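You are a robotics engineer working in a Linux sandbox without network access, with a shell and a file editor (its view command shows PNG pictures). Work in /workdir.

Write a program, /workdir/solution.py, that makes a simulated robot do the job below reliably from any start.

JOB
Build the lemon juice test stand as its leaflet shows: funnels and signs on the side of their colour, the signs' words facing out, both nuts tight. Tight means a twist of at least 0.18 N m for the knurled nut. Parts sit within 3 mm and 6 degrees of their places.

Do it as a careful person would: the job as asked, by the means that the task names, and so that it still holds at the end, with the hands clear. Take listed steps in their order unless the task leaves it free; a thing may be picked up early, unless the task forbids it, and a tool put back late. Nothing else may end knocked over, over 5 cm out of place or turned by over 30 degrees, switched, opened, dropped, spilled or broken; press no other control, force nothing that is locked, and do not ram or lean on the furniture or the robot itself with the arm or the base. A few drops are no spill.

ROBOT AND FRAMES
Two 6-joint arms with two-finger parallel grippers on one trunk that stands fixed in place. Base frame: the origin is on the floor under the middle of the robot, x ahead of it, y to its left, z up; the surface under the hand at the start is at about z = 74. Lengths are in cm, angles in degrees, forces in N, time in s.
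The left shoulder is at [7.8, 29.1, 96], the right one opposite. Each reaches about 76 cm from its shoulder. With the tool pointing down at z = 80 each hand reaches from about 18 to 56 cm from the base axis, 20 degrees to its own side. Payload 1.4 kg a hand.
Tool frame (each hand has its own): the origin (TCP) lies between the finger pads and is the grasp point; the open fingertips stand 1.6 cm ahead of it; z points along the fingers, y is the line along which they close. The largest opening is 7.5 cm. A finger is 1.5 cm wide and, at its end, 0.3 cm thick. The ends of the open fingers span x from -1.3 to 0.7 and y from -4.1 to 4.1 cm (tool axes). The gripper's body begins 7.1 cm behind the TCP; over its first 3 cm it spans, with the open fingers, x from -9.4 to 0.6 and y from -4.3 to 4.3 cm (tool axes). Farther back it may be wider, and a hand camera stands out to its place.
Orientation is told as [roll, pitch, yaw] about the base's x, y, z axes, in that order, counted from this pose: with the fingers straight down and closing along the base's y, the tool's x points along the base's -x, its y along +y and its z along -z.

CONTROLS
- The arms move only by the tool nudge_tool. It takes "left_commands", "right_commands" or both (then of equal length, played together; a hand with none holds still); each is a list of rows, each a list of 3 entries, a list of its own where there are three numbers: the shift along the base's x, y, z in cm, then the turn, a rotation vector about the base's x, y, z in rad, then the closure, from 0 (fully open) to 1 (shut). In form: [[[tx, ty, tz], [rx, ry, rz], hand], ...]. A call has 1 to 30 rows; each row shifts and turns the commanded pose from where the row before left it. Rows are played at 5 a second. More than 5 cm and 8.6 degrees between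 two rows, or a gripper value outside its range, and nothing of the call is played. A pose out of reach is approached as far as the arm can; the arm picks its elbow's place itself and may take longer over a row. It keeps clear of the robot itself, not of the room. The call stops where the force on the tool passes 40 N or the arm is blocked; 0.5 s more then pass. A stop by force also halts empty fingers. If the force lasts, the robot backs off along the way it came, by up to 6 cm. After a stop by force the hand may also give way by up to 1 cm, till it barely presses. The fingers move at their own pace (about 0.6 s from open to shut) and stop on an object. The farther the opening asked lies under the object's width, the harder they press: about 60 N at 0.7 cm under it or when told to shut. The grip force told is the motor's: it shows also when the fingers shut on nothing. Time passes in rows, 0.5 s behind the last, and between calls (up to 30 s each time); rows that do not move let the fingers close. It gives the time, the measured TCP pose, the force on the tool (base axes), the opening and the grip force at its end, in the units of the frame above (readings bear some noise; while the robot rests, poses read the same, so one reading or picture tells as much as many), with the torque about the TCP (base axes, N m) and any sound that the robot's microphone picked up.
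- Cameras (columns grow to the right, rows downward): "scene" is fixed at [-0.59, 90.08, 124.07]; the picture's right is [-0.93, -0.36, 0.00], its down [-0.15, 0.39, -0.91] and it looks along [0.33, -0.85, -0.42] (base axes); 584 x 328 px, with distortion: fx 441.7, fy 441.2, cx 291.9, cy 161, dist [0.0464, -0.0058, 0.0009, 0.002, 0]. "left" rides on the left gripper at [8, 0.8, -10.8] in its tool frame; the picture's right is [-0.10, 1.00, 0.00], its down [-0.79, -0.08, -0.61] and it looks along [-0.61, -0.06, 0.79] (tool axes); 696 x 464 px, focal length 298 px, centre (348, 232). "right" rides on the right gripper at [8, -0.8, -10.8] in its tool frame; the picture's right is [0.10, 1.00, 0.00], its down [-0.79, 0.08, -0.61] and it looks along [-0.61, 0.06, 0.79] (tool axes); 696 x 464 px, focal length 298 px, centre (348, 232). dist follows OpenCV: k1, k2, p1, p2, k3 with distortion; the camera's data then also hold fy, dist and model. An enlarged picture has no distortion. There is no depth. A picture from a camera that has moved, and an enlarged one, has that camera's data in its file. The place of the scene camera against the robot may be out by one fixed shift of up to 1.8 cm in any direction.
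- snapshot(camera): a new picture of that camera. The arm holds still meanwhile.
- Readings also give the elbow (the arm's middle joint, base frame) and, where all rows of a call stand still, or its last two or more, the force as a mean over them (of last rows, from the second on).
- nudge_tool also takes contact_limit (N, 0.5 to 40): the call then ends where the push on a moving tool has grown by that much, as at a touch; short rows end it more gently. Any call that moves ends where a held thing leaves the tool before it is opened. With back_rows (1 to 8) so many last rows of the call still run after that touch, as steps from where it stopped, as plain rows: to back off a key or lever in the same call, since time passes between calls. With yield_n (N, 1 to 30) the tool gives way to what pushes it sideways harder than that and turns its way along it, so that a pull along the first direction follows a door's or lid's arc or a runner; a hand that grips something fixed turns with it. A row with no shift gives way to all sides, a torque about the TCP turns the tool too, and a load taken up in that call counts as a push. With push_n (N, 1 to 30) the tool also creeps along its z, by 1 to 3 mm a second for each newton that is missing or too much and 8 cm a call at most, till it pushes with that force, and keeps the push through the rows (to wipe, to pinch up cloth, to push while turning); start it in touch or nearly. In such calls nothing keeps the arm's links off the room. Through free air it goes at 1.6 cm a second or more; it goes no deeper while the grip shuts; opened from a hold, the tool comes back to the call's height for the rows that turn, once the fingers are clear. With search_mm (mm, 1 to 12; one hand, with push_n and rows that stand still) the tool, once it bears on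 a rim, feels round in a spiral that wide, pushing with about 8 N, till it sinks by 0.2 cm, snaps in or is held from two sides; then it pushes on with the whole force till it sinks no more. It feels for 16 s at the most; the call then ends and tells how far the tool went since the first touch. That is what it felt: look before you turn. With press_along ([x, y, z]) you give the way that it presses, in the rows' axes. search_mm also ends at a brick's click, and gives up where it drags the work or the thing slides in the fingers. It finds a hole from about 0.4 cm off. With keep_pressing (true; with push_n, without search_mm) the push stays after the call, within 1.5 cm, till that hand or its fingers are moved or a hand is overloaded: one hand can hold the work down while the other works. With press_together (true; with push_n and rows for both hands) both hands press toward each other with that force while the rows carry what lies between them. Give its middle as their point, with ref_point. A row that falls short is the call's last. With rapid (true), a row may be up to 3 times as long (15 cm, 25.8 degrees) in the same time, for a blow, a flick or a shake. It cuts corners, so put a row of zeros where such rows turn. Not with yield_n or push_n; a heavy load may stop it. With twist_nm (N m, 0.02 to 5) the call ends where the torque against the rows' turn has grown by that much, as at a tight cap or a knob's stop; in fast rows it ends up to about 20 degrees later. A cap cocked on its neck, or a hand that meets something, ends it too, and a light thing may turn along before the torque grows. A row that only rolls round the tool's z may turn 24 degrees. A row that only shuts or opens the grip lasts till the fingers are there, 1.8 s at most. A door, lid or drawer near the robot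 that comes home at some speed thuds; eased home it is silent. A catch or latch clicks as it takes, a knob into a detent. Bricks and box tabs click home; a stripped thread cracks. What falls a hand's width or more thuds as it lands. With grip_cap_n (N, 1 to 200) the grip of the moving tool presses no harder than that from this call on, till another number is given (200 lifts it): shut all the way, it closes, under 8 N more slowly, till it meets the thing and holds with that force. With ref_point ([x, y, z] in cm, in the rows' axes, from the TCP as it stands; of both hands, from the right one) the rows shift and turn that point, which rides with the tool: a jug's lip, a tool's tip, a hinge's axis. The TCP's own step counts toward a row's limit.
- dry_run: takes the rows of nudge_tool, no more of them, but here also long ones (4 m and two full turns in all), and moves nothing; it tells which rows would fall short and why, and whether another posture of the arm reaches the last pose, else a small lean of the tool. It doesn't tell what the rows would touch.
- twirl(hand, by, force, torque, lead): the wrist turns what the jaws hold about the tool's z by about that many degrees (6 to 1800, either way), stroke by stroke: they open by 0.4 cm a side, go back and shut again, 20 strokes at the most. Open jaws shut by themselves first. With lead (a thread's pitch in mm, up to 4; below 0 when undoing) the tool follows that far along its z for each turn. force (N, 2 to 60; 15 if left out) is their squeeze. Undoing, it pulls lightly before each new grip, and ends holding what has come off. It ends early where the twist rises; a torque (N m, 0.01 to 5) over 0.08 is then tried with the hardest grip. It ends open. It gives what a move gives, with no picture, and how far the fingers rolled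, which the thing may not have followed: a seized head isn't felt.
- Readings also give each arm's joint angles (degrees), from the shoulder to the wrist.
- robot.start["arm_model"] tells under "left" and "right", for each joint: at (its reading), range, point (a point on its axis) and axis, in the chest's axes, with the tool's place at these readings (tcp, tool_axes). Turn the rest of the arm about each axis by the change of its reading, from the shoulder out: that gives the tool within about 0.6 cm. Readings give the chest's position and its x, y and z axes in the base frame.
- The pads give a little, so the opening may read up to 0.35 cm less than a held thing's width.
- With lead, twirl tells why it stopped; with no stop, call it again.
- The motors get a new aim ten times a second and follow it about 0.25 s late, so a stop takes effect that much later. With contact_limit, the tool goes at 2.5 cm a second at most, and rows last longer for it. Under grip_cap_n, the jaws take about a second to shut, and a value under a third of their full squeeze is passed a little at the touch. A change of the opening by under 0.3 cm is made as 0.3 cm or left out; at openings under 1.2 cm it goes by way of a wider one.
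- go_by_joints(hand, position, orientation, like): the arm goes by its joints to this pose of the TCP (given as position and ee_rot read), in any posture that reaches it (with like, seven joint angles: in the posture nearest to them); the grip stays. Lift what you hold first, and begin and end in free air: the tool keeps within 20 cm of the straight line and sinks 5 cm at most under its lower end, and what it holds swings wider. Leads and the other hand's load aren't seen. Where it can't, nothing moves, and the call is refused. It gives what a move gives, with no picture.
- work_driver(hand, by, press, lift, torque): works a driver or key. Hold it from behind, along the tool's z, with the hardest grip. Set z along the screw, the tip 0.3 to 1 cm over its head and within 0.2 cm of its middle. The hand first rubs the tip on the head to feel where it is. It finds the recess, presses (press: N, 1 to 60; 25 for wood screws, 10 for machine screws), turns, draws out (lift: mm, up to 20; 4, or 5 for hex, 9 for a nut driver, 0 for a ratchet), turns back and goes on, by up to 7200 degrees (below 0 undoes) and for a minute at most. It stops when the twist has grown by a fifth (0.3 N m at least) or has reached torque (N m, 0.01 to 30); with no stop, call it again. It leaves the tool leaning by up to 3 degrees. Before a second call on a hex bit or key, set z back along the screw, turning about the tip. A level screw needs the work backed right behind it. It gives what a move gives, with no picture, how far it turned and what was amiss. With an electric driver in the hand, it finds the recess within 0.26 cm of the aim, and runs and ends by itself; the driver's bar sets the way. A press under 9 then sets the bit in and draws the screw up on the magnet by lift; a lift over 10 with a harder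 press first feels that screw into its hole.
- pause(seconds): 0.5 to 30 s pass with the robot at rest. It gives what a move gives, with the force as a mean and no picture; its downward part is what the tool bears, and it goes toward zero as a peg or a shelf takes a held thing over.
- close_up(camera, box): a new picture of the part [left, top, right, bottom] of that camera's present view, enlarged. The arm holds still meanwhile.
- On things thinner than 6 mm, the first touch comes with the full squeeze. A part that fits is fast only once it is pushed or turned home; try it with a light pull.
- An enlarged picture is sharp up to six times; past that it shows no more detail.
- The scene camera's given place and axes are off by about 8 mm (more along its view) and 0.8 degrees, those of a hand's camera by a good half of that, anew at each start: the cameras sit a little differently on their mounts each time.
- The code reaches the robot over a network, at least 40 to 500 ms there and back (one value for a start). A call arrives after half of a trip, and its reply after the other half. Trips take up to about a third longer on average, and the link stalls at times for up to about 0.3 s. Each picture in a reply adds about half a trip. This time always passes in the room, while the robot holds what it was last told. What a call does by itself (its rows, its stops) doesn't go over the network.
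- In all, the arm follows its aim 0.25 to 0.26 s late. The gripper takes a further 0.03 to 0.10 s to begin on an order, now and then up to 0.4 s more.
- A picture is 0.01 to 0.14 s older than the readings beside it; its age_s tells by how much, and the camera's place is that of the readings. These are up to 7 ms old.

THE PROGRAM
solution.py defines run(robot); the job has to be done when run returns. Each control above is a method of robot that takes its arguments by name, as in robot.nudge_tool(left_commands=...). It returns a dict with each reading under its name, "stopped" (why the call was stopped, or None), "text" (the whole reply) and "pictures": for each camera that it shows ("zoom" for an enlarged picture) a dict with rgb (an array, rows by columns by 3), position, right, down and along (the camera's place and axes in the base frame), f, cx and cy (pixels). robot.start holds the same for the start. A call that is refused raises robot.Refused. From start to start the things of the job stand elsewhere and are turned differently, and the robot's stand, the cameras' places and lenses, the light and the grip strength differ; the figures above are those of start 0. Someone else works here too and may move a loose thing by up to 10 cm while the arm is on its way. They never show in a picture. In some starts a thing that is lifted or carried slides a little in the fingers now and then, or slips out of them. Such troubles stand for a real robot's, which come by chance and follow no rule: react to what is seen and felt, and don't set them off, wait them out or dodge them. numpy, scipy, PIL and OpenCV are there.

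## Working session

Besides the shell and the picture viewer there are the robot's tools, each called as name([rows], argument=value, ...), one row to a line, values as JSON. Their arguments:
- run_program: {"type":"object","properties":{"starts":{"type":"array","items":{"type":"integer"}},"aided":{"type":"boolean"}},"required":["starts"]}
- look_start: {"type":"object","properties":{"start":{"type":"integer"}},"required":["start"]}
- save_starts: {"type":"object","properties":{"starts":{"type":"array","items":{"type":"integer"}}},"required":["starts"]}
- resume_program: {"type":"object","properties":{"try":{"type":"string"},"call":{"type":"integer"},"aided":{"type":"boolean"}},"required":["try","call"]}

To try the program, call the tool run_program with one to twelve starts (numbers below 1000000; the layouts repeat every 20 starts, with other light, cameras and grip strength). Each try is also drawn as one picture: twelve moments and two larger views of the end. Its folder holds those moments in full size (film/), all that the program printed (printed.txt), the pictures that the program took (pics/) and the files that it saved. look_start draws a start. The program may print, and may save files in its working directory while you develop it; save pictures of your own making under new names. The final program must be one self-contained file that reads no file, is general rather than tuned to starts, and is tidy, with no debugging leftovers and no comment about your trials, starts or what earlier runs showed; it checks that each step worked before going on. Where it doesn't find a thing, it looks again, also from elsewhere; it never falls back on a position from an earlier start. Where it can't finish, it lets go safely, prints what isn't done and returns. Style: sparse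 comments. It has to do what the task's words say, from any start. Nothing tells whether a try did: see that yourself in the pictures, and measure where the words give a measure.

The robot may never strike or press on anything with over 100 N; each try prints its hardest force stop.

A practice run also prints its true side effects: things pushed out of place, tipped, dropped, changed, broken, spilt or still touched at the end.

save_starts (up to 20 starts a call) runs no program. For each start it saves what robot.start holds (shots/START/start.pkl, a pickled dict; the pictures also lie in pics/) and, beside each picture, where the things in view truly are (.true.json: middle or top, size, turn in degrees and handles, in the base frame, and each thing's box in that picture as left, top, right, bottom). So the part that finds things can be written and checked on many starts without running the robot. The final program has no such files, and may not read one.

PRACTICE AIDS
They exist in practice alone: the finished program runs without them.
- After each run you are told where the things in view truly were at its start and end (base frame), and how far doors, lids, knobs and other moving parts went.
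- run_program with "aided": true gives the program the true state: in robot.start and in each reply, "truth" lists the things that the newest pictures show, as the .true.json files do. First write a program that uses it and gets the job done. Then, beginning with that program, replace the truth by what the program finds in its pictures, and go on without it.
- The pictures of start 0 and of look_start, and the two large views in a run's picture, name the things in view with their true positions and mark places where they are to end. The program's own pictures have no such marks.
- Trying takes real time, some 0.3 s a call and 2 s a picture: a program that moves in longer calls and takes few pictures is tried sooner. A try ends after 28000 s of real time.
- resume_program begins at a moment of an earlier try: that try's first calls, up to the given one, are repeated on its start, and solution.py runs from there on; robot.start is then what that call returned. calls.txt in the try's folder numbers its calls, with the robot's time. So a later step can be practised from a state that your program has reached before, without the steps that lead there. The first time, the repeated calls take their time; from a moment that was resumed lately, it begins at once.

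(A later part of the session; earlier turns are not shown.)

```bash
cd /workdir && cat dev/rec.py; for d in runs/047_start*; do echo "== $d"; grep -a "TURN\|CHECK\|REOPEN\|AHEAD\|tighten\|^.*off " $d/say.txt | cut -c1-140 | head -24; done
```

```text
import pickle, time, base64, zlib, traceback, io
np.set_printoptions(precision=2, suppress=True, linewidth=220)
def say(*a):
    print(*[str(x).replace('array(','').replace('np.float64','') for x in a],file=open('say.txt','a'))
class Rec:
    def __init__(s,robot,base=0):
        s._r=robot;s.start=robot.start;s.Refused=robot.Refused;s.log=[None]*base+[('start',{},s.strip(robot.start))];s.t=0;s.views=[]
    def strip(s,r):
        r=dict(r)
        if 'pictures' in r: r['pictures']={k:{a:b for a,b in p.items() if a!='rgb'} for k,p in r['pictures'].items()}
        return r
    def __getattr__(s,name):
        if name.startswith('__'): raise AttributeError(name)
        def f(**kw):
            try: r=getattr(s._r,name)(**kw)
            except s.Refused as e:
                s.log.append((name,kw,{'refused':str(e)}));say('   REFUSED',len(s.log)-1,e);raise
            s.log.append((name,kw,s.strip(r)));s.t=r.get('time_s',s.t);s.last=r
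            if r.get('stopped'): say('   STOP',len(s.log)-1,r['stopped'])
            for l in r.get('text','').split('\n'):
                if 'sound' in l or 'heard' in l: say('   SOUND',len(s.log)-1,l)
            return r
        return f
    def save(s): pickle.dump(s.log,open('log.pkl','wb'))
class _P(pickle.Pickler):
    def persistent_id(s,o):
        if isinstance(o,type) and globals().get(o.__name__) is o and o.__module__==Room.__module__: return ('c',o.__name__)
        if type(o).__name__=='Rec': return ('r',)
        if isinstance(o,Shape):
            for k,v in SHAPES.items():
                if v is o: return ('s',k)
def dumps(o):
    b=io.BytesIO();_P(b).dump(o);return b.getvalue()
def loads(data,robot):
    class U(pickle.Unpickler):
        def persistent_load(s,p): return robot if p[0]=='r' else globals()[p[1]] if p[0]=='c' else SHAPES[p[1]]
    return U(io.BytesIO(data)).load()
class Halt(BaseException): pass
STOP_AT=None;STATE=None
def checkpoint(room,name):
    n=len(room.robot.log)-1
    open(f'ck_{n:04d}_{name}.pkl','wb').write(dumps(room));say('CK',n,name,room.robot.t,round(time.time()-T0),round(time.process_time()))
    if name==STOP_AT: raise Halt()
T0=time.time()
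_Fit=Fit
class Fit(_Fit):
    def __init__(s,shape,guess,spread,views,others=(),*a,**k):
        super().__init__(shape,guess,spread,views,others,*a,**k)
        kind=[n for n,v in SHAPES.items() if v is shape]
        if kind and REC and all(hasattr(v,'call') for v in views):
            with open('fits.pkl','ab') as f: f.write(dumps(dict(kind=kind[0],guess=guess,spread=s.spread,pose=s.pose,match=s.match,others=[(o.corners,T) for o,T in others],views=[dict(call=v.call,f=v.f,centre=v.centre,pose=v.pose,hands=[(o.corners,T) for o,T in v.hands]) for v in views])))
_look=Room.look
def _looked(room,arm,points=None):
    v=_look(room,arm,points);v.call=len(room.robot.log)-1;cv2.imwrite(f'p{v.call}.png',v.rgb[:,:,::-1]);return v
Room.look=_looked
REC=None
_run=run
def run(robot):
    global REC
    REC=r=Rec(robot,STATE[0] if STATE else 0)
    try:
        if STATE: resumed(loads(zlib.decompress(base64.b64decode(STATE[1])),r))
        else: _run(r)
    except Halt: pass
    except Exception:
        say(traceback.format_exc());print(traceback.format_exc()[-600:])
    finally: r.save()
def truth(*names):
    for l in REC.log[:-6:-1]:
        if l and l[2].get('truth'):
            T=l[2]['truth'];T=T['things'] if isinstance(T,dict) and 'things' in T else T
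            say('    TRUE',[tuple(v for k,v in t.items() if k not in('box','size','foot_top_z')) for t in T if any(n in t['name'] for n in names)]);return
def fresh(room):
    room.arms[0].mate,room.arms[1].mate=room.arms[::-1]
    for p in room.parts: p.shape=SHAPES[p.kind];p.margin=getattr(p,'margin',.85)
    for a in room.arms:
        if not hasattr(a,'gain'): a.gain,a.bias,a.threshold=np.ones(6),np.zeros(6),np.full((2,6),1.35)
def resumed(room):
    fresh(room)
    try: look_ahead(room) if not room.seats[0].done else None;build(room)
    except (Trouble,Lost): say(traceback.format_exc())
    withdraw(room)
== runs/047_start80
AHEAD bridge [29.66  4.47]
AHEAD cone [20.26  0.67]
   off [-0.03 -0.06 -0.14 -0.07 -0.05 -0.07] 76.0
   off [ 0.16  0.01 -0.15  0.03 -0.2   0.31] 77.0
   off [ 0.3   0.02 -0.09  0.21 -0.37  0.08] 77.0
   off [ 0.21  0.01 -0.16  0.14 -0.25  0.13] 77.0
   off [ 0.23  0.08 -0.07  0.21 -0.34  0.31] 77.0
   off [ 0.18  0.06 -0.07  0.19 -0.24  0.42] 77.0
   off [ 0.29  0.17 -0.1   0.29 -0.43  0.26] 77.0
   off [ 0.21  0.09 -0.08  0.09 -0.19  0.44] 77.0
   off [ 0.17  0.04 -0.05  0.1  -0.4   0.22] 77.0
   off [ 0.22  0.09  0.07  0.11 -0.51  0.08] 78.0
   off [ 0.23  0.24 -0.02  0.23 -0.5   0.34] 78.0
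   off [ 0.26  0.11 -0.02  0.13 -0.42  0.34] 78.0
   off [ 0.19  0.18 -0.02 -0.06 -0.11  0.32] 78.0
   off [ 0.18  0.15 -0.08  0.11 -0.31  0.2 ] 78.0
   tighten 6.0 0.26 2.48
   tighten 12.0 0.37 2.48
   off [-0.13 -0.17 -0.11  0.2   0.3  -0.46] 74.0
   off [ 0.15 -0.07 -0.18 -0.08 -0.2   0.01] 74.0
   off [ 0.08 -0.06 -0.13 -0.07 -0.14  0.06] 74.0
   off [ 0.1  -0.04 -0.04 -0.12 -0.08  0.2 ] 74.0
   off [ 0.16 -0.12 -0.16 -0.07 -0.12  0.2 ] 74.0
   off [ 0.18 -0.14 -0.14 -0.08 -0.37  0.27] 74.0
== runs/047_start81
   off [-0.02 -0.02  0.09  0.16 -0.4  -0.1 ] 72.0
   off [ 0.14  0.04 -0.18 -0.07 -0.2   0.04] 73.0
   off [-0.1   0.02 -0.1  -0.01 -0.08  0.07] 73.0
   off [ 0.09 -0.17 -0.16  0.05 -0.29 -0.1 ] 73.0
   off [-0.09 -0.05 -0.16 -0.02 -0.22  0.04] 73.0
   off [-0.01 -0.08 -0.08 -0.07 -0.23  0.07] 73.0
   off [-0.06 -0.07 -0.24  0.02 -0.13 -0.05] 73.0
   off [-0.15 -0.04 -0.26 -0.02 -0.21  0.15] 73.0
   off [-0.15  0.01 -0.32  0.08 -0.35  0.  ] 72.0
   off [-0.13 -0.   -0.2   0.06 -0.29  0.  ] 73.0
   off [-0.05 -0.04 -0.26  0.06 -0.29 -0.1 ] 73.0
   off [-0.2  -0.02 -0.27  0.1  -0.27 -0.11] 73.0
   off [-0.21  0.1  -0.14  0.12 -0.31  0.02] 73.0
   off [-0.07  0.04  0.07 -0.16  0.31  0.33] 75.0
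   tighten 6.0 0.24 2.32
   tighten 12.0 0.33 2.32
   tighten 18.0 0.41 2.32
   off [-0.13 -0.05 -0.42  0.02  0.17 -0.18] 63.0
   off [ 0.04 -0.14 -0.05  0.03 -0.07  0.16] 64.0
   off [ 0.08 -0.09 -0.06 -0.08 -0.05  0.26] 64.0
   off [ 0.06 -0.12 -0.05  0.18  0.15  0.13] 64.0
   off [ 0.04 -0.11 -0.19  0.06  0.08  0.18] 64.0
   off [-0.01 -0.07 -0.13  0.14  0.11  0.18] 64.0
   off [-0.04 -0.04 -0.06  0.07  0.19  0.17] 64.0
== runs/047_start82
   off [-0.02 -0.17  0.08 -0.16 -0.26 -0.24] 57.0
   off [ 0.09  0.01  0.08 -0.01 -0.03  0.31] 59.0
   off [-0.    0.04 -0.01 -0.01 -0.02  0.36] 58.0
   off [0.16 0.03 0.03 0.09 0.   0.31] 59.0
   off [ 0.11  0.06  0.16 -0.01 -0.01  0.26] 59.0
   off [ 0.21  0.03  0.2  -0.03  0.05  0.22] 60.0
   off [ 0.18 -0.01  0.2   0.07 -0.02 -0.01] 59.0
   off [ 0.14  0.02  0.12 -0.01  0.05 -0.05] 59.0
   off [ 0.16  0.06  0.16 -0.07  0.22 -0.  ] 60.0
   off [ 0.24  0.03  0.19 -0.01  0.04 -0.08] 60.0
   off [0.21 0.08 0.24 0.05 0.11 0.25] 61.0
   off [ 0.22  0.03  0.2  -0.02  0.03  0.12] 60.0
   off [ 0.12 -0.03  0.13  0.05  0.19 -0.14] 60.0
   off [ 0.12  0.01  0.22 -0.08  0.17  0.16] 60.0
   off [ 0.16  0.06  0.22  0.09  0.22 -0.  ] 60.0
   off [ 0.11  0.1   0.14 -0.08  0.28 -0.03] 60.0
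   off [0.17 0.03 0.17 0.   0.26 0.14] 61.0
   off [ 0.25  0.11  0.22 -0.    0.25  0.17] 61.0
   off [ 0.02 -0.09 -0.02 -0.16  0.1   0.14] 59.0
   tighten 6.0 0.38 2.41
   off [-0.06 -0.11 -0.11 -0.06  0.12  0.06] 68.0
   off [ 0.1  -0.   -0.34 -0.22  0.44  0.05] 69.0
   off [ 0.08  0.03 -0.47 -0.26  0.49  0.4 ] 68.0
   off [ 0.02  0.07 -0.46 -0.24  0.57  0.31] 68.0
== runs/047_start84
    CHECK bridge False 0.86 0.77 244 49
    CHECK blue sign True 0.98 0.97 68 48
    CHECK post False 0.7 0.62 74 39
    CHECK post False 0.66 0.57 77 40
    CHECK nut False 0.79 0.76 86 34
    CHECK glass False 0.61 0.55 149 32
    CHECK bridge False 0.9 0.83 232 35
    CHECK cone False 0.74 0.6 135 51
    CHECK blue sign True 0.96 0.94 65 41
    CHECK post True 0.77 0.73 76 44
    CHECK post True 0.77 0.75 73 54
    CHECK nut False 0.78 0.72 93 43
    CHECK nut False 0.84 0.81 92 42
    CHECK glass True 0.59 0.5 130 45
    CHECK glass True 0.51 0.5 134 44
    CHECK bridge True 0.83 0.76 218 47
    CHECK red funnel False 0.71 0.65 173 50
    CHECK cone False 0.75 0.63 149 34
    CHECK red sign True 0.92 0.89 69 46
    CHECK blue sign True 0.96 0.94 73 50
    CHECK sieve False 0.82 0.75 161 39
    CHECK nut False 0.8 0.75 85 35
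    CHECK nut False 0.82 0.81 96 50
    CHECK glass True 0.6 0.55 136 52
== runs/047_start86
   off [-0.12  0.1  -0.31  0.21 -0.19 -0.19] 65.0
   off [ 0.09  0.01 -0.09  0.24 -0.44  0.17] 66.0
   off [ 0.01  0.03 -0.05  0.22 -0.36  0.14] 66.0
   off [ 0.02  0.08  0.03  0.15 -0.51  0.05] 66.0
   off [ 0.05 -0.01  0.17  0.26 -0.51  0.13] 67.0
   off [ 0.17  0.06  0.13  0.3  -0.58  0.03] 67.0
   off [ 0.24  0.09  0.12  0.37 -0.47  0.14] 67.0
   off [ 0.12 -0.1   0.24  0.14 -0.31  0.14] 67.0
   off [ 0.13 -0.07  0.12  0.23 -0.38 -0.02] 67.0
   off [-0.07 -0.11  0.23  0.17 -0.27  0.06] 67.0
   off [ 0.15 -0.02  0.33  0.26 -0.33  0.16] 69.0
   off [ 0.11  0.06  0.21  0.18 -0.3   0.23] 68.0
   off [ 0.29 -0.03  0.27  0.36 -0.47  0.03] 69.0
   off [ 0.16  0.08  0.02  0.18 -0.25  0.36] 68.0
   tighten 6.0 0.36 2.49
   off [-0.31  0.19 -0.39  0.6   0.93 -0.26] 58.0
   off [-0.11  0.09 -0.08  0.11  0.59  0.13] 59.0
   off [-0.07  0.04 -0.2   0.35  0.27  0.08] 59.0
   off [-0.19  0.   -0.29  0.32  0.39  0.02] 58.0
   off [-0.17  0.08 -0.35  0.31  0.35  0.22] 58.0
   off [-0.21  0.11 -0.26  0.33  0.41  0.13] 58.0
   off [-0.2   0.06 -0.41  0.4   0.54  0.2 ] 58.0
   off [-0.11 -0.02 -0.41  0.41  0.54  0.19] 59.0
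   off [-0.1   0.01 -0.54  0.37  0.57  0.05] 59.0
== runs/047_start87
    CHECK blue sign True 0.98 0.94 70 49
    CHECK post False 0.63 0.48 74 46
    CHECK post False 0.78 0.64 74 45
    CHECK nut False 0.79 0.76 97 47
    CHECK nut False 0.75 0.69 85 38
    CHECK glass False 0.62 0.57 152 37
   off [-0.04 -0.08 -0.26 -0.15  0.42 -0.24] 68.0
   off [ 0.1   0.23  0.28 -0.22 -0.31  0.06] 69.0
   off [ 0.1   0.1   0.21  0.07 -0.19  0.11] 69.0
   off [ 0.32  0.15  0.28 -0.09 -0.47  0.32] 70.0
   off [ 0.3   0.17  0.17 -0.08 -0.07  0.13] 70.0
   off [ 0.25  0.21  0.11  0.03 -0.18  0.14] 69.0
   off [ 0.25  0.1   0.18 -0.28 -0.3   0.18] 69.0
   off [ 0.21  0.22  0.2  -0.18 -0.33  0.3 ] 69.0
   off [ 0.24  0.15  0.26 -0.09 -0.39  0.16] 69.0
   off [ 0.22  0.14  0.1  -0.17 -0.29  0.15] 69.0
   off [ 0.24  0.2   0.2  -0.28 -0.21  0.05] 70.0
   off [ 0.21  0.15 -0.1  -0.3  -0.21  0.19] 69.0
   off [ 0.3   0.12  0.04 -0.19 -0.35  0.14] 69.0
   off [ 0.19  0.1  -0.15 -0.21 -0.17  0.08] 69.0
   off [ 0.33  0.16 -0.04 -0.21 -0.44  0.27] 69.0
   off [ 0.33  0.17 -0.13 -0.17 -0.29 -0.01] 69.0
   off [ 0.24  0.21 -0.24 -0.2  -0.08  0.28] 69.0
   off [ 0.29  0.04 -0.36 -0.22  0.14  0.1 ] 70.0
== runs/047_start88
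   off [ 0.12  0.13 -0.12  0.04  0.04  0.54] 71.0
   off [ 0.13  0.19 -0.17 -0.13  0.32  0.35] 72.0
   off [ 0.18  0.16 -0.08 -0.17  0.16  0.28] 72.0
   off [ 0.13  0.17 -0.05 -0.16  0.24  0.19] 72.0
   off [ 0.15  0.27 -0.12 -0.18  0.23  0.15] 72.0
   off [ 0.17  0.35 -0.17 -0.02  0.37  0.3 ] 72.0
   off [ 0.36  0.21 -0.13 -0.22  0.    0.15] 72.0
   off [ 0.36  0.24 -0.22 -0.2   0.05  0.27] 72.0
   off [ 0.16  0.38 -0.15 -0.11  0.21  0.27] 72.0
   off [ 0.17  0.34 -0.22 -0.04  0.32  0.18] 72.0
   off [ 0.39  0.32 -0.23  0.04  0.16  0.47] 73.0
   off [ 0.39  0.37 -0.3  -0.07  0.18  0.37] 73.0
   off [ 0.4   0.31 -0.39  0.06  0.26  0.29] 73.0
   off [-0.1   0.12  0.02 -0.04  0.23  0.47] 72.0
   tighten 6.0 0.07 2.32
   tighten 12.0 0.38 2.32
   off [ 0.05  0.    0.1   0.04 -0.15 -0.09] 60.0
   off [-0.25  0.06 -0.16  0.    0.55  0.54] 61.0
   off [-0.41 -0.01 -0.12 -0.15  0.22  0.49] 60.0
   off [-0.26  0.01 -0.17 -0.08  0.39  0.56] 60.0
   off [-0.18 -0.04 -0.21 -0.34  0.25  0.3 ] 60.0
   off [-0.23 -0.15 -0.17 -0.12  0.24  0.44] 60.0
   off [-0.22 -0.12 -0.19 -0.06  0.4   0.52] 61.0
   off [-0.29 -0.21 -0.15 -0.15  0.37  0.38] 60.0
== runs/047_start89
    CHECK bridge False 0.89 0.85 240 41
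    CHECK red funnel False 0.7 0.65 177 52
    CHECK blue sign False 0.92 0.83 69 35
    CHECK post False 0.79 0.66 73 43
    CHECK post False 0.86 0.78 74 37
    CHECK sieve False 0.76 0.62 162 48
    CHECK nut False 0.74 0.67 94 39
    CHECK glass False 0.6 0.58 106 51
   off [-0.05 -0.01 -0.07 -0.12  0.57 -0.22] 62.0
   off [-0.02 -0.09  0.29  0.01  0.15  0.24] 62.0
   off [ 0.04  0.02  0.35 -0.09 -0.03  0.25] 63.0
   off [0.17 0.06 0.45 0.06 0.25 0.01] 63.0
   off [0.18 0.02 0.5  0.1  0.09 0.01] 63.0
   off [ 0.14  0.05  0.49 -0.09  0.17 -0.01] 63.0
   off [0.19 0.03 0.43 0.03 0.08 0.24] 64.0
   off [ 0.29  0.14  0.56 -0.06 -0.02  0.37] 65.0
   off [ 0.35  0.07  0.62  0.04 -0.05  0.34] 65.0
   off [ 0.39 -0.01  0.61 -0.02  0.11 -0.01] 65.0
   off [0.36 0.06 0.71 0.13 0.07 0.12] 65.0
   off [ 0.35  0.13  0.57 -0.05  0.1   0.14] 65.0
   off [ 0.34  0.15  0.62  0.02 -0.03  0.16] 65.0
   off [0.4  0.08 0.63 0.01 0.12 0.09] 65.0
   off [ 0.43  0.15  0.66 -0.12 -0.01  0.36] 66.0
   off [ 0.45  0.17  0.63 -0.11 -0.13  0.35] 66.0
== runs/047_start91
   off [ 0.19 -0.03  0.73 -0.37 -0.58 -0.34] 61.0
   off [-0.01  0.09  0.07  0.07  0.16  0.35] 61.0
   off [-0.08  0.02  0.03 -0.17  0.37  0.11] 61.0
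   off [-0.18 -0.01 -0.12  0.02  0.42  0.2 ] 61.0
   off [-0.22  0.02 -0.08  0.09  0.46  0.3 ] 61.0
   off [-0.08  0.08 -0.19  0.14  0.32  0.29] 61.0
   off [-0.05  0.03 -0.07 -0.03  0.22  0.28] 61.0
   off [-0.09 -0.01 -0.16 -0.12  0.12  0.23] 61.0
   off [-0.14  0.04 -0.34  0.08  0.38  0.18] 61.0
   off [-0.05 -0.03 -0.29  0.08  0.18  0.17] 61.0
   off [-0.03 -0.08 -0.24  0.07  0.03  0.41] 61.0
   off [-0.1  -0.01 -0.2   0.21  0.24  0.24] 61.0
   off [-0.15 -0.08 -0.31 -0.07  0.35  0.08] 60.0
   off [-0.13 -0.09 -0.33  0.09  0.27  0.14] 60.0
   off [-0.12  0.02 -0.24  0.12  0.11  0.27] 60.0
   off [-0.3   0.07 -0.32  0.08 -0.01  0.38] 60.0
   off [-0.28 -0.   -0.35 -0.01  0.21  0.23] 60.0
   off [-0.13  0.01 -0.26  0.11  0.17  0.25] 61.0
   off [-0.25 -0.06 -0.42  0.08  0.3   0.11] 61.0
   off [-0.19 -0.03 -0.45  0.12  0.25  0.09] 61.0
   off [-0.08 -0.21 -0.37  0.04  0.15 -0.02] 62.0
   off [-0.24  0.03 -0.41 -0.04  0.39  0.08] 61.0
   off [-0.    0.09 -0.19  0.22  0.16  0.11] 62.0
   tighten 6.0 0.58 2.41
== runs/047_start92
   off [-0.06 -0.12 -0.09 -0.13  0.4  -0.3 ] 61.0
   off [-0.14 -0.07  0.   -0.    0.02  0.12] 60.0
   off [-0.01 -0.04 -0.05 -0.11 -0.05 -0.05] 61.0
   off [0.02 0.06 0.02 0.05 0.04 0.2 ] 61.0
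   off [ 0.02  0.06 -0.01  0.05  0.04  0.2 ] 61.0
   off [0.01 0.   0.03 0.18 0.04 0.39] 61.0
   off [ 0.02 -0.06 -0.08  0.12  0.16  0.22] 61.0
   off [-0.06  0.05 -0.09  0.14  0.16  0.25] 61.0
   off [-0.02  0.02 -0.06  0.36  0.2   0.32] 61.0
   off [-0.13  0.21  0.03  0.23  0.03  0.33] 61.0
   off [-0.03  0.01 -0.03  0.26 -0.05  0.14] 61.0
   off [0.02 0.04 0.04 0.09 0.05 0.25] 62.0
   off [-0.19 -0.08 -0.02  0.31 -0.07  0.11] 61.0
   off [-0.12  0.08  0.07  0.17  0.07  0.18] 62.0
   off [-0.2  -0.01  0.    0.25 -0.09  0.2 ] 61.0
   off [-0.05 -0.1   0.03  0.42  0.06  0.17] 61.0
   off [-0.12 -0.05  0.01  0.39  0.06  0.06] 61.0
   off [-0.16  0.02  0.01  0.15  0.11  0.14] 61.0
   off [-0.33  0.02  0.03  0.26  0.21  0.14] 61.0
   off [-0.11  0.13  0.08  0.21  0.21  0.28] 62.0
   off [-0.09  0.17  0.04  0.3   0.02  0.22] 62.0
   off [-0.01  0.14 -0.05  0.02  0.21  0.25] 63.0
   tighten 6.0 0.28 2.44
   tighten 12.0 0.41 2.44
== runs/047_start93
    CHECK bridge False 0.89 0.76 204 40
    CHECK red sign False 0.95 0.94 67 34
    CHECK blue sign False 0.97 0.96 65 31
    CHECK post False 0.79 0.71 74 38
    CHECK post False 0.81 0.68 74 35
    CHECK nut False 0.81 0.78 85 31
    CHECK nut False 0.82 0.73 91 38
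    CHECK glass False 0.58 0.52 140 34
    CHECK glass False 0.65 0.6 152 32
    CHECK bridge False 0.88 0.73 204 40
    CHECK red sign False 0.95 0.94 69 34
    CHECK blue sign False 0.97 0.95 65 31
    CHECK post False 0.79 0.74 74 37
    CHECK post False 0.8 0.65 74 35
    CHECK nut False 0.82 0.78 85 33
    CHECK nut False 0.82 0.74 91 37
    CHECK glass False 0.57 0.52 140 33
    CHECK glass False 0.63 0.56 152 32
    CHECK bridge False 0.9 0.77 204 40
    CHECK red sign False 0.98 0.98 67 34
    CHECK blue sign False 0.96 0.95 65 31
    CHECK post False 0.79 0.72 74 38
    CHECK post False 0.78 0.62 74 35
    CHECK nut False 0.78 0.75 85 33
== runs/047_start94
AHEAD bridge [29.71 -3.51]
AHEAD cone [ 22.15 -10.21]
   off [ 0.04 -0.02 -0.13  0.1  -0.01 -0.1 ] 87.0
   off [-0.08 -0.05 -0.23 -0.11  0.53 -0.07] 88.0
   off [-0.   -0.05 -0.11  0.07  0.43 -0.01] 88.0
   off [ 0.07 -0.08 -0.16  0.06  0.4   0.12] 88.0
   off [ 0.04 -0.08 -0.14  0.02  0.38  0.16] 88.0
   off [-0.07 -0.11 -0.22  0.03  0.5   0.27] 88.0
   off [ 0.06 -0.05 -0.15  0.11  0.32 -0.07] 88.0
   off [-0.04 -0.09 -0.2   0.06  0.45  0.26] 88.0
   off [ 0.03 -0.13 -0.23  0.01  0.52  0.1 ] 88.0
   off [ 0.08 -0.19 -0.24  0.1   0.58 -0.03] 88.0
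   off [ 0.24 -0.03 -0.26  0.03  0.64 -0.07] 89.0
   off [ 0.13  0.08 -0.2   0.08  0.64  0.15] 89.0
   off [ 0.15 -0.13 -0.24  0.06  0.64 -0.18] 89.0
   off [-0.09 -0.14  0.03 -0.22  0.13  0.05] 88.0
   tighten 6.0 0.21 2.47
   tighten 12.0 0.03 2.42
   tighten 18.0 0.0 2.31
   tighten 24.0 0.35 2.29
   off [ 0.07  0.04  0.18 -0.12 -0.13 -0.14] 77.0
   off [ 0.22 -0.19 -0.   -0.36 -0.38  0.02] 77.0
   off [ 0.24 -0.17  0.07 -0.44 -0.52  0.04] 77.0
   off [ 0.16 -0.1  -0.14 -0.44 -0.29  0.25] 77.0
```

```bash
cd /workdir && cat src/a_geom.py src/b_arm.py
```

```text
"""Builds the lemon juice test stand with two soft arms and their hand cameras.

Lengths are in cm and angles in degrees; poses are 4x4 matrices in the base frame.
"""
import collections
import contextlib
import copy
import itertools

import cv2
import numpy as np
from scipy import ndimage
from scipy.linalg import eigh
from scipy.optimize import least_squares
from scipy.sparse.csgraph import dijkstra
from scipy.spatial import ConvexHull
from scipy.spatial.transform import Rotation

TABLE = 74.0
X, Y, Z = 0, 1, 2


class Trouble(Exception):
    """A step did not work out."""


class NoWay(Trouble):
    """A move can't be made; the arm has not stirred."""


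class Astray(Trouble):
    """A part has left the fingers, or is not where it was thought to be."""


class Amiss(Trouble):
    """What a part is to go into does not show where it should, or does not take it."""


class Lost(Exception):
    """A part is nowhere to be found."""


# ---------------------------------------------------------------- geometry

def turn(axis, angle):
    a = np.radians(np.asarray(angle, float))
    T = np.tile(np.eye(4), a.shape + (1, 1))
    i, j = (axis + 1) % 3, (axis + 2) % 3
    T[..., i, i] = T[..., j, j] = np.cos(a)
    T[..., j, i], T[..., i, j] = np.sin(a), -np.sin(a)
    return T


def shift(x=0.0, y=0.0, z=0.0):
    p = np.stack(np.broadcast_arrays(x, y, z), -1)
    T = np.tile(np.eye(4), p.shape[:-1] + (1, 1))
    T[..., :3, 3] = p
    return T


def standing(x, y, z=TABLE, yaw=0.0):
    return shift(x, y, z) @ turn(Z, yaw)


def inv(T):
    return np.linalg.inv(T)


def apply(T, points):
    return np.asarray(points, float) @ np.swapaxes(T[..., :3, :3], -1, -2) + (
        T[:3, 3] if T.ndim == 2 else T[..., None, :3, 3])


def moved(T, step):
    """T shifted by step[:3] and turned about its own origin by step[3:], in base axes."""
    step = np.asarray(step, float)
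    out = np.tile(T, step.shape[:-1] + (1, 1))
    out[..., :3, :3] = Rotation.from_rotvec(np.radians(step[..., 3:])).as_matrix() @ T[:3, :3]
    out[..., :3, 3] += step[..., :3]
    return out


def step_to(A, B):
    way = B[..., :3, 3] - A[..., :3, 3]
    spin = Rotation.from_matrix((B[..., :3, :3] @ np.swapaxes(A[..., :3, :3], -1, -2)).reshape(-1, 3, 3))
    return np.concatenate([way, np.degrees(spin.as_rotvec()).reshape(way.shape)], -1)


def norm(v):
    return np.linalg.norm(v, axis=-1)


def wrap(angle, period=360.0):
    return (angle + period / 2) % period - period / 2


def yaw_of(T):
    return np.degrees(np.arctan2(T[..., 1, 0], T[..., 0, 0]))


def lean_of(T):
    return np.degrees(np.arccos(np.clip(T[..., 2, 2], -1, 1)))


def upright(T):
    return standing(*T[:3, 3], yaw_of(T))


def pointing(heading, tilt):
    """Tool pointing down, its tip swung forward by tilt along the heading."""
    return turn(Z, heading) @ turn(Y, 180 - np.asarray(tilt, float))


def ring(r, z, n=16, x=0.0, y=0.0):
    a = np.linspace(0, 2 * np.pi, n, endpoint=False)
    return np.stack([x + r * np.cos(a), y + r * np.sin(a), np.full(n, float(z))], 1)


class Solid:
    """A convex body, for hiding things from a camera and for keeping clear of."""

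    def __init__(self, corners):
        self.corners = np.asarray(corners, float)
        hull = ConvexHull(self.corners)
        self.planes = np.unique(hull.equations.round(4), axis=0)
        self.middle = self.corners.mean(0)
        self.radius = norm(self.corners - self.middle).max()

    def distance(self, points):
        return (points @ self.planes[:, :3].T + self.planes[:, 3]).max(-1)

    def gap(self, T, points, reach):
        """How far the points are from the body at the pose T, counted up to the reach."""
        near = norm(points - apply(T, self.middle)) < self.radius + reach
        gaps = np.full(near.shape, np.inf)
        gaps[near] = self.distance(apply(inv(T), points[near]))
        return np.minimum(gaps, reach)

    def hides(self, eye, points, slack):
        at_eye = self.planes[:, :3] @ eye + self.planes[:, 3] - slack
        rate = (points - eye) @ self.planes[:, :3].T
        t = -at_eye / np.where(np.abs(rate) < 1e-9, 1e-9, rate)
        enter = np.where(rate < 0, t, 0).max(-1)
        leave = np.where(rate >= 0, t, 1).min(-1)
        return enter < np.minimum(leave, 1)

    def skin(self, spacing):
        low, high = self.corners.min(0), self.corners.max(0)
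        axes = [np.linspace(a, b, int((b - a) / spacing) + 2) for a, b in zip(low, high)]
        grid = np.stack(np.meshgrid(*axes), -1).reshape(-1, 3)
        d = self.distance(grid)
        return np.concatenate([grid[(d < 1e-3) & (d > -0.6 * spacing)], self.corners])


def block(xs, ys, zs):
    return Solid(list(itertools.product(xs, ys, zs)))


def drum(*profile):
    return Solid(np.concatenate([ring(r, z) for r, z in profile]))


# ---------------------------------------------------------------- the arms

JOINT_LOW = np.array([-140, -85, 5, -87, -87, -117.0])
JOINT_HIGH = np.array([140, 115, 172, 87, 87, 117.0])
UPPER_ARM, FOREARM, FOREARM_BEND = 26.4, np.hypot(6, 24.5), np.degrees(np.arctan2(6, 24.5))
# With the elbow straighter than this, the joints' friction reads as a large force.
STRETCHED = 33
WRIST_TO_TCP = shift(4.4, 0, 16.63)
FULL_OPENING = 7.5
FRICTION = np.array([0.65, 0.5, 1.06, 1.15, 1.25, 1.0])
SWING_PLAY, GEAR_GIVE = 0.18, 0.06
STIFFNESS = np.array([80, 80, 80, 10, 10, 10.0])
PULSE_START, PULSE_SLOPE = 1.35, 1.8


def chain(side, q):
    """Frames of the elbow, the pitch joint, the wrist and the tool."""
    q = np.moveaxis(np.asarray(q, float), -1, 0)
    elbow = shift(6, 30 * side, 96) @ turn(Z, q[0]) @ shift(2) @ turn(Y, q[1]) @ shift(z=UPPER_ARM)
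    pitch = elbow @ turn(Y, q[2]) @ shift(-6, 0, 24.5)
    wrist = pitch @ turn(Y, q[3]) @ shift(z=7.4) @ turn(X, q[4])
    return elbow, pitch, wrist, wrist @ turn(Z, q[5]) @ WRIST_TO_TCP


def forward(side, q):
    return chain(side, q)[-1]


def inverse(side, T):
    """Joint angles for a tool pose; NaN where it is out of reach."""
    w = (T @ inv(WRIST_TO_TCP))[..., :3, 3] - [6, 30 * side, 96]
    swing = np.degrees(np.arctan2(w[..., 1], w[..., 0]))
    M = turn(Z, -swing) @ T
    pitch = np.degrees(np.arctan2(M[..., 0, 2], M[..., 2, 2])) % 360
    lean = np.degrees(np.arcsin(np.clip(-M[..., 1, 2], -1, 1)))
    roll = yaw_of(turn(X, -lean) @ turn(Y, -pitch) @ M)
    x = np.hypot(w[..., 0], w[..., 1]) - 2 - 7.4 * np.sin(np.radians(pitch))
    z = w[..., 2] - 7.4 * np.cos(np.radians(pitch))
    c = (x * x + z * z - UPPER_ARM ** 2 - FOREARM ** 2) / (2 * UPPER_ARM * FOREARM)
    e = np.arccos(np.where(np.abs(c) <= 1, c, np.nan))
    shoulder = np.degrees(np.arctan2(x, z) - np.arctan2(FOREARM * np.sin(e), UPPER_ARM + FOREARM * np.cos(e)))
    elbow = np.degrees(e) + FOREARM_BEND
    return np.stack([swing, shoulder, elbow, pitch - shoulder - elbow, lean, roll], -1)


def jacobian(side, q, point=np.eye(4)):
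    return step_to(forward(side, q) @ point, forward(side, q + 0.01 * np.eye(6)) @ point).T / 0.01


def leeway(q):
    """Degrees left to the nearest joint limit, or to the stretched elbow."""
    room = np.minimum(q - JOINT_LOW, JOINT_HIGH - q).min(-1)
    return np.nan_to_num(np.minimum(room, (q[..., 2] - STRETCHED) / 2), nan=-99.0)


def loading(q):
    """Friction and sag of each joint as angles; both grow with the weight that it bears."""
    a = np.radians(np.cumsum(q[1:4]))
    wrist = (0.089 + 0.067 * np.cos(np.radians(q[4]))) * np.sin(a[2])
    elbow = wrist + 0.55 * np.sin(a[1] - 0.24)
    shoulder = elbow + 0.9 * np.sin(a[0])
    return FRICTION + [0, 1.25 * abs(shoulder), 0, 4 * abs(wrist), 0, 0], np.array([0, -0.35 * shoulder, -0.3 * elbow, 0, 0, 0])


def nominal_mount(side):
    """The hand camera's pose in its tool frame."""
    T = shift(8.0, 0.77 * side, -10.77)
    axes = [[-0.0972 * side, 0.9953, -0.001], [-0.7866, -0.077 * side, -0.6126], [-0.6098, -0.0596 * side, 0.7903]]
    T[:3, :3] = Rotation.from_matrix(np.transpose(axes)).as_matrix()
    return T


def paces(count, ramp=5):
    """Steps, as shares of the top speed, that ease in and out."""
    k = np.arange(count) + 0.5
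    return np.minimum(1, np.minimum(k, count - k) / ramp)


class Arm:
    """One arm: its readings, its calibration and moves that allow for the joints' friction."""

    def __init__(self, robot, name):
        self.robot, self.name = robot, name
        self.side = 1 if name == "left" else -1
        self.mount = nominal_mount(self.side)
        self.errors = np.zeros(15)
        self.gain, self.bias = np.ones(6), np.zeros(6)
        self.threshold = np.full((2, 6), PULSE_START)
        self.load = self.grasp = self.mate = None
        self.read(robot.start, None)
        self.opening = FULL_OPENING

    def pose_read(self):
        T = shift(*self.reading[0])
        T[:3, :3] = Rotation.from_euler("xyz", self.reading[1], degrees=True).as_matrix()
        return T @ turn(Y, 180)

    def read(self, reply, command):
        """Joint angles, sharpened by the finer reading of the tool's place and freed of the gears' play."""
        j, s = reply[self.name + "_joint angles"], -self.side
        q = np.array([s * j[0], j[1], j[3], j[4], s * (j[5] - 90), s * j[6]])
        self.reading = reply[self.name + "_position"], reply[self.name + "_ee_rot"]
        weight = 1 / np.array([0.012] * 3 + [0.04] * 3)
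        A = np.vstack([jacobian(self.side, q) * weight[:, None], np.eye(6) / 0.035])
        b = np.r_[step_to(forward(self.side, q), self.pose_read()) * weight, np.zeros(6)]
        q = q + np.linalg.lstsq(A, b, rcond=None)[0]
        self.command = q if command is None else command
        strain = self.command - q - loading(q)[1]
        self.q = q - np.r_[np.clip(2 * strain[0], -SWING_PLAY, SWING_PLAY), GEAR_GIVE * strain[1:]]
        self.width = reply[self.name + "_grip_width"]

    def tool_at(self, q, errors=None):
        """errors: six joint offsets, the shift of the arm's foot, six for the camera's mount."""
        errors = self.errors if errors is None else errors
        return shift(*errors[6:9]) @ forward(self.side, q + errors[:6])

    def camera_mount(self, errors=None):
        return moved(self.mount, (self.errors if errors is None else errors)[9:])

    def joints(self, T):
        return inverse(self.side, shift(*-self.errors[6:9]) @ T) - self.errors[:6]

    @property
    def friction(self):
        return self.gain * loading(self.q)[0]

    @property
    def sag(self):
        return self.bias + loading(self.q)[1]

    @property
    def rest(self):
        """A command that strains nothing but keeps the swing joint's play taken up."""
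        return self.q + self.sag + np.eye(6)[0] * np.copysign(0.65 * self.friction[0], self.command[0] - self.q[0])

    @property
    def tool(self):
        return self.tool_at(self.q)

    def rows(self, commands):
        commands = np.vstack([self.command, commands])
        commands[1:] = np.clip(commands[1:], JOINT_LOW, JOINT_HIGH)
        commands[1:, 2] = np.maximum(commands[1:, 2], FOREARM_BEND + 2)
        T = forward(self.side, commands)
        self.command = commands[-1]
        closure = float(np.clip(1 - self.opening / FULL_OPENING, 0, 1))
        return [[d[:3].tolist(), np.radians(d[3:]).tolist(), closure] for d in step_to(T[:-1], T[1:])]

    def send(self, commands, **options):
        return send({self: commands}, **options)

    def with_lead(self, path):
        """Commands that run ahead of each joint by as much as its friction holds it back."""
        commands, last, way = [], self.q.copy(), np.zeros(6)
        lead = self.command - self.q
        way[0] = np.copysign(0.65, lead[0])
        for q in path:
            going = np.abs(q - last) > 0.12
            way = np.where(going, np.sign(q - last), way)
            last = np.where(going, q, last)
            friction, sag = loading(q)
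            lead = lead + np.clip(self.bias + sag + way * self.gain * friction - lead, -1.6, 1.6)
            commands.append(q + lead)
        self.way = way
        return np.array(commands)

    def learn(self, travelled):
        clear = np.abs(travelled) > 0.6
        miss = np.clip(self.command - self.q - self.way * self.friction - self.sag, -0.4, 0.4) * clear
        self.bias[1:] = np.clip(self.bias + 0.15 * miss, -0.4, 0.4)[1:]
        self.gain = np.clip(self.gain + 0.15 * miss * self.way, 0.6, 1.5)

    def timed(self, corners, speed):
        """Rows along a joint path, easing in and out; speed is the top step in cm a row."""
        corners = np.vstack([self.q, corners])
        fine = np.concatenate([np.linspace(a, b, 6)[1:] for a, b in zip(corners[:-1], corners[1:])])
        fine = np.vstack([self.q, fine])
        T = forward(self.side, fine)
        d = step_to(T[:-1], T[1:])
        length = np.maximum.reduce([norm(d[:, :3]), 0.65 * norm(d[:, 3:]), 0.5 * np.abs(np.diff(fine, axis=0)).max(1)])
        s = np.r_[0, np.cumsum(length + 1e-6)]
        calls = int(s[-1] / (25 * speed)) + 1
        count = next(n for n in range(4, 31) if paces(n).sum() * speed * calls >= s[-1])
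        t = np.cumsum(np.tile(paces(count), calls))
        t *= s[-1] / t[-1]
        return np.stack([np.interp(t, s, fine[:, j]) for j in range(6)], 1)

    def follow(self, corners, speed=3.2, free=True, **options):
        start = self.q
        for _ in range(2):
            path = self.timed(corners, speed)
            before = path[max(0, len(path) - 5)] if len(path) > 5 else self.q.copy()
            reply = self.send(self.with_lead(path), **options)
            # Taking up the joints' friction at the start can pass for a blocked arm.
            if "blocked" not in (reply["stopped"] or "") or np.abs(self.q - start).max() > 3:
                break
        if free and not reply["stopped"]:
            self.learn(path[-1] - before)
        return reply

    def straight(self, A, B):
        d = step_to(A, B)
        n = int(max(norm(d[:3]), 0.3 * norm(d[3:])) / 1.0) + 1
        return self.joints(moved(A, np.linspace(0, 1, n + 1)[1:, None] * d))

    def line(self, T, speed=1.2, **options):
        path = self.straight(self.tool, T)
        if not np.isfinite(path).all() or leeway(path[-1]) < -5:
            raise NoWay("a pose is out of reach")
        return self.follow(path, speed, **options)

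    def pulse(self, step):
        """Jerks each joint of the wrist just hard enough to slip by its small step."""
        way, before = np.sign(step), self.q.copy()
        rest = np.where(way, self.rest + step / 2, self.command)
        which = (way > 0).astype(int), np.arange(6)
        self.send([rest, rest + way * self.threshold[which] * self.friction + PULSE_SLOPE * step, rest])
        made = way * (self.q - before)
        short = np.clip(PULSE_SLOPE * (np.abs(step) - made), -0.5, 0.5) + 0.1 * (made < 0.02)
        self.threshold[which] = np.clip(self.threshold[which] + 0.45 * short * np.abs(way), 0.6, 2.4)

    def steps_to(self, goal, point, tolerance, radius):
        """Steps of the shoulder and the wrist that bring a point riding with the tool to the goal."""
        weight = 1 / np.array([tolerance, tolerance, 0.01, 2.0, 2.0, min(3.0, np.degrees(tolerance / radius))])
        J = jacobian(self.side, self.q, point) * weight[:, None]
        miss = step_to(self.tool @ point, goal) * weight
        options = []
        for wrist in itertools.product((0, 1), repeat=3):
            A = J * (0, 1, 0, *wrist)
            step = np.linalg.solve(A.T @ A + 0.01 * np.eye(6), A.T @ miss)
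            options.append((norm(miss - A @ step) ** 2 + 1.0 * sum(wrist), step))
        return min(options, key=lambda option: option[0])[1]

    def trim(self, goal, point, tolerance=0.035, tries=7, radius=3.0):
        """Sets the wrist so that the shoulder alone would bring the point to the goal."""
        self.relax()
        self.threshold += 0.2 * (PULSE_START - self.threshold)
        for _ in range(tries):
            step = self.steps_to(goal, point, tolerance, radius) * [0, 0, 0, 1, 1, 1]
            if not step.any():
                break
            self.pulse(np.clip(step, -0.9, 0.9))
        say('     trim', _, step_to(self.tool @ point, goal)) #dev

    def sink(self, depth, point):
        """Lowers by the shoulder alone; with the other joints at rest, friction can't bend the path."""
        angle = -depth / jacobian(self.side, self.q, point)[2, 1]
        lead = self.q[1] + self.sag[1] + np.sign(angle) * self.friction[1]
        commands = np.tile(self.command, (5, 1))
        commands[:, 1] = lead + angle * np.linspace(0, 1, 5)
        return self.send(commands)

    def settle(self, tool):
        """Takes up what friction has left of the way to a pose."""
        self.trim(tool, np.eye(4), 0.08, 4)
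        for _ in range(2):
            if not -0.25 < self.tool[2, 3] - tool[2, 3] < 0.15:
                self.sink(self.tool[2, 3] - tool[2, 3], np.eye(4))
                say('    sank', step_to(self.tool, tool)) #dev

    def bracing(self, force, point, q=None):
        """How far the joints must be commanded past their place for a point of the tool to exert a force."""
        J = jacobian(self.side, self.q if q is None else q, point)
        return np.degrees(np.degrees(J[:3]).T @ force / 100 / STIFFNESS)

    def wiggle(self, force, point, rows=8, strength=1.3):
        """Presses down while the wrist shakes off its friction."""
        push = self.bracing(np.array([0, 0, -force]), point)
        push[1:3] += np.sign(push[1:3]) * self.friction[1:3]
        k = np.arange(rows)[:, None]
        shake = np.hstack([np.zeros((rows, 3)), np.cos(k * np.pi / 2 + np.array([0, 1, 0.5]) * np.pi / 2)])
        fade = np.minimum(1, (rows - 1 - k) / 2)
        return self.send(self.rest + push * np.minimum(1, (k + 1) / 3) + strength * fade * shake * self.friction)

    def relax(self):
        return self.send([self.rest])

    def reset(self):
        """Commands the pose that the tool has, after the robot has changed the command by itself."""
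        place, turned_to = self.reading
        command = inverse(self.side, self.pose_read())
        command = command if np.isfinite(command).all() else self.q
        try:
            self.read(self.robot.go_by_joints(hand=self.name, position=place, orientation=turned_to), command)
        except self.robot.Refused:
            self.command = command

    def grip(self, opening, force=None):
        self.opening = opening
        return self.send([self.command], **({} if force is None else {"grip_cap_n": force}))


def send(commands, **options):
    """Plays joint commands on one arm or both; a stop leaves each arm commanded where it stands."""
    arms, count = list(commands), max(len(c) for c in commands.values())
    paths = np.array([np.vstack([arm.command, c, np.tile(c[-1], (count - len(c), 1))]) for arm, c in commands.items()])
    tools = forward(1, paths)
    steps = step_to(tools[:, :-1], tools[:, 1:])
    pieces = np.maximum(norm(steps[..., :3]) / 4.7, norm(steps[..., 3:]) / 8.2).max(0).astype(int) + 1
    paths = np.concatenate([np.linspace(paths[:, i], paths[:, i + 1], n + 1, axis=1)[:, 1:] for i, n in enumerate(pieces)], 1)
    for start in range(0, paths.shape[1], 30):
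        rows = {arm.name + "_commands": arm.rows(path[start:start + 30]) for arm, path in zip(arms, paths)}
        reply = arms[0].robot.nudge_tool(**rows, **options)
        for arm in (arms[0], arms[0].mate):
            arm.read(reply, None if reply["stopped"] else arm.command)
        short = "out of reach" in reply["text"]
        if short or reply["stopped"]:
            say('   RESET', [t for t in reply['text'].split('\n') if 'out of reach' in t]) #dev
            for arm in (arms[0], arms[0].mate) if reply["stopped"] else arms:
                arm.reset()
        for arm in (arms[0], arms[0].mate):
            if arm.load and ("left the tool" in (reply["stopped"] or "") or arm.width < 0.3 * arm.grasp.width):
                part, held = arm.load
                part.pose, arm.load = arm.tool @ held, None
                say('    DROP', part.name, part.pose[:3, 3]); truth(part.kind) #dev
                raise Astray(f"the {part.name} has slipped out")
        if short or reply["stopped"]:
            break
    return reply
```

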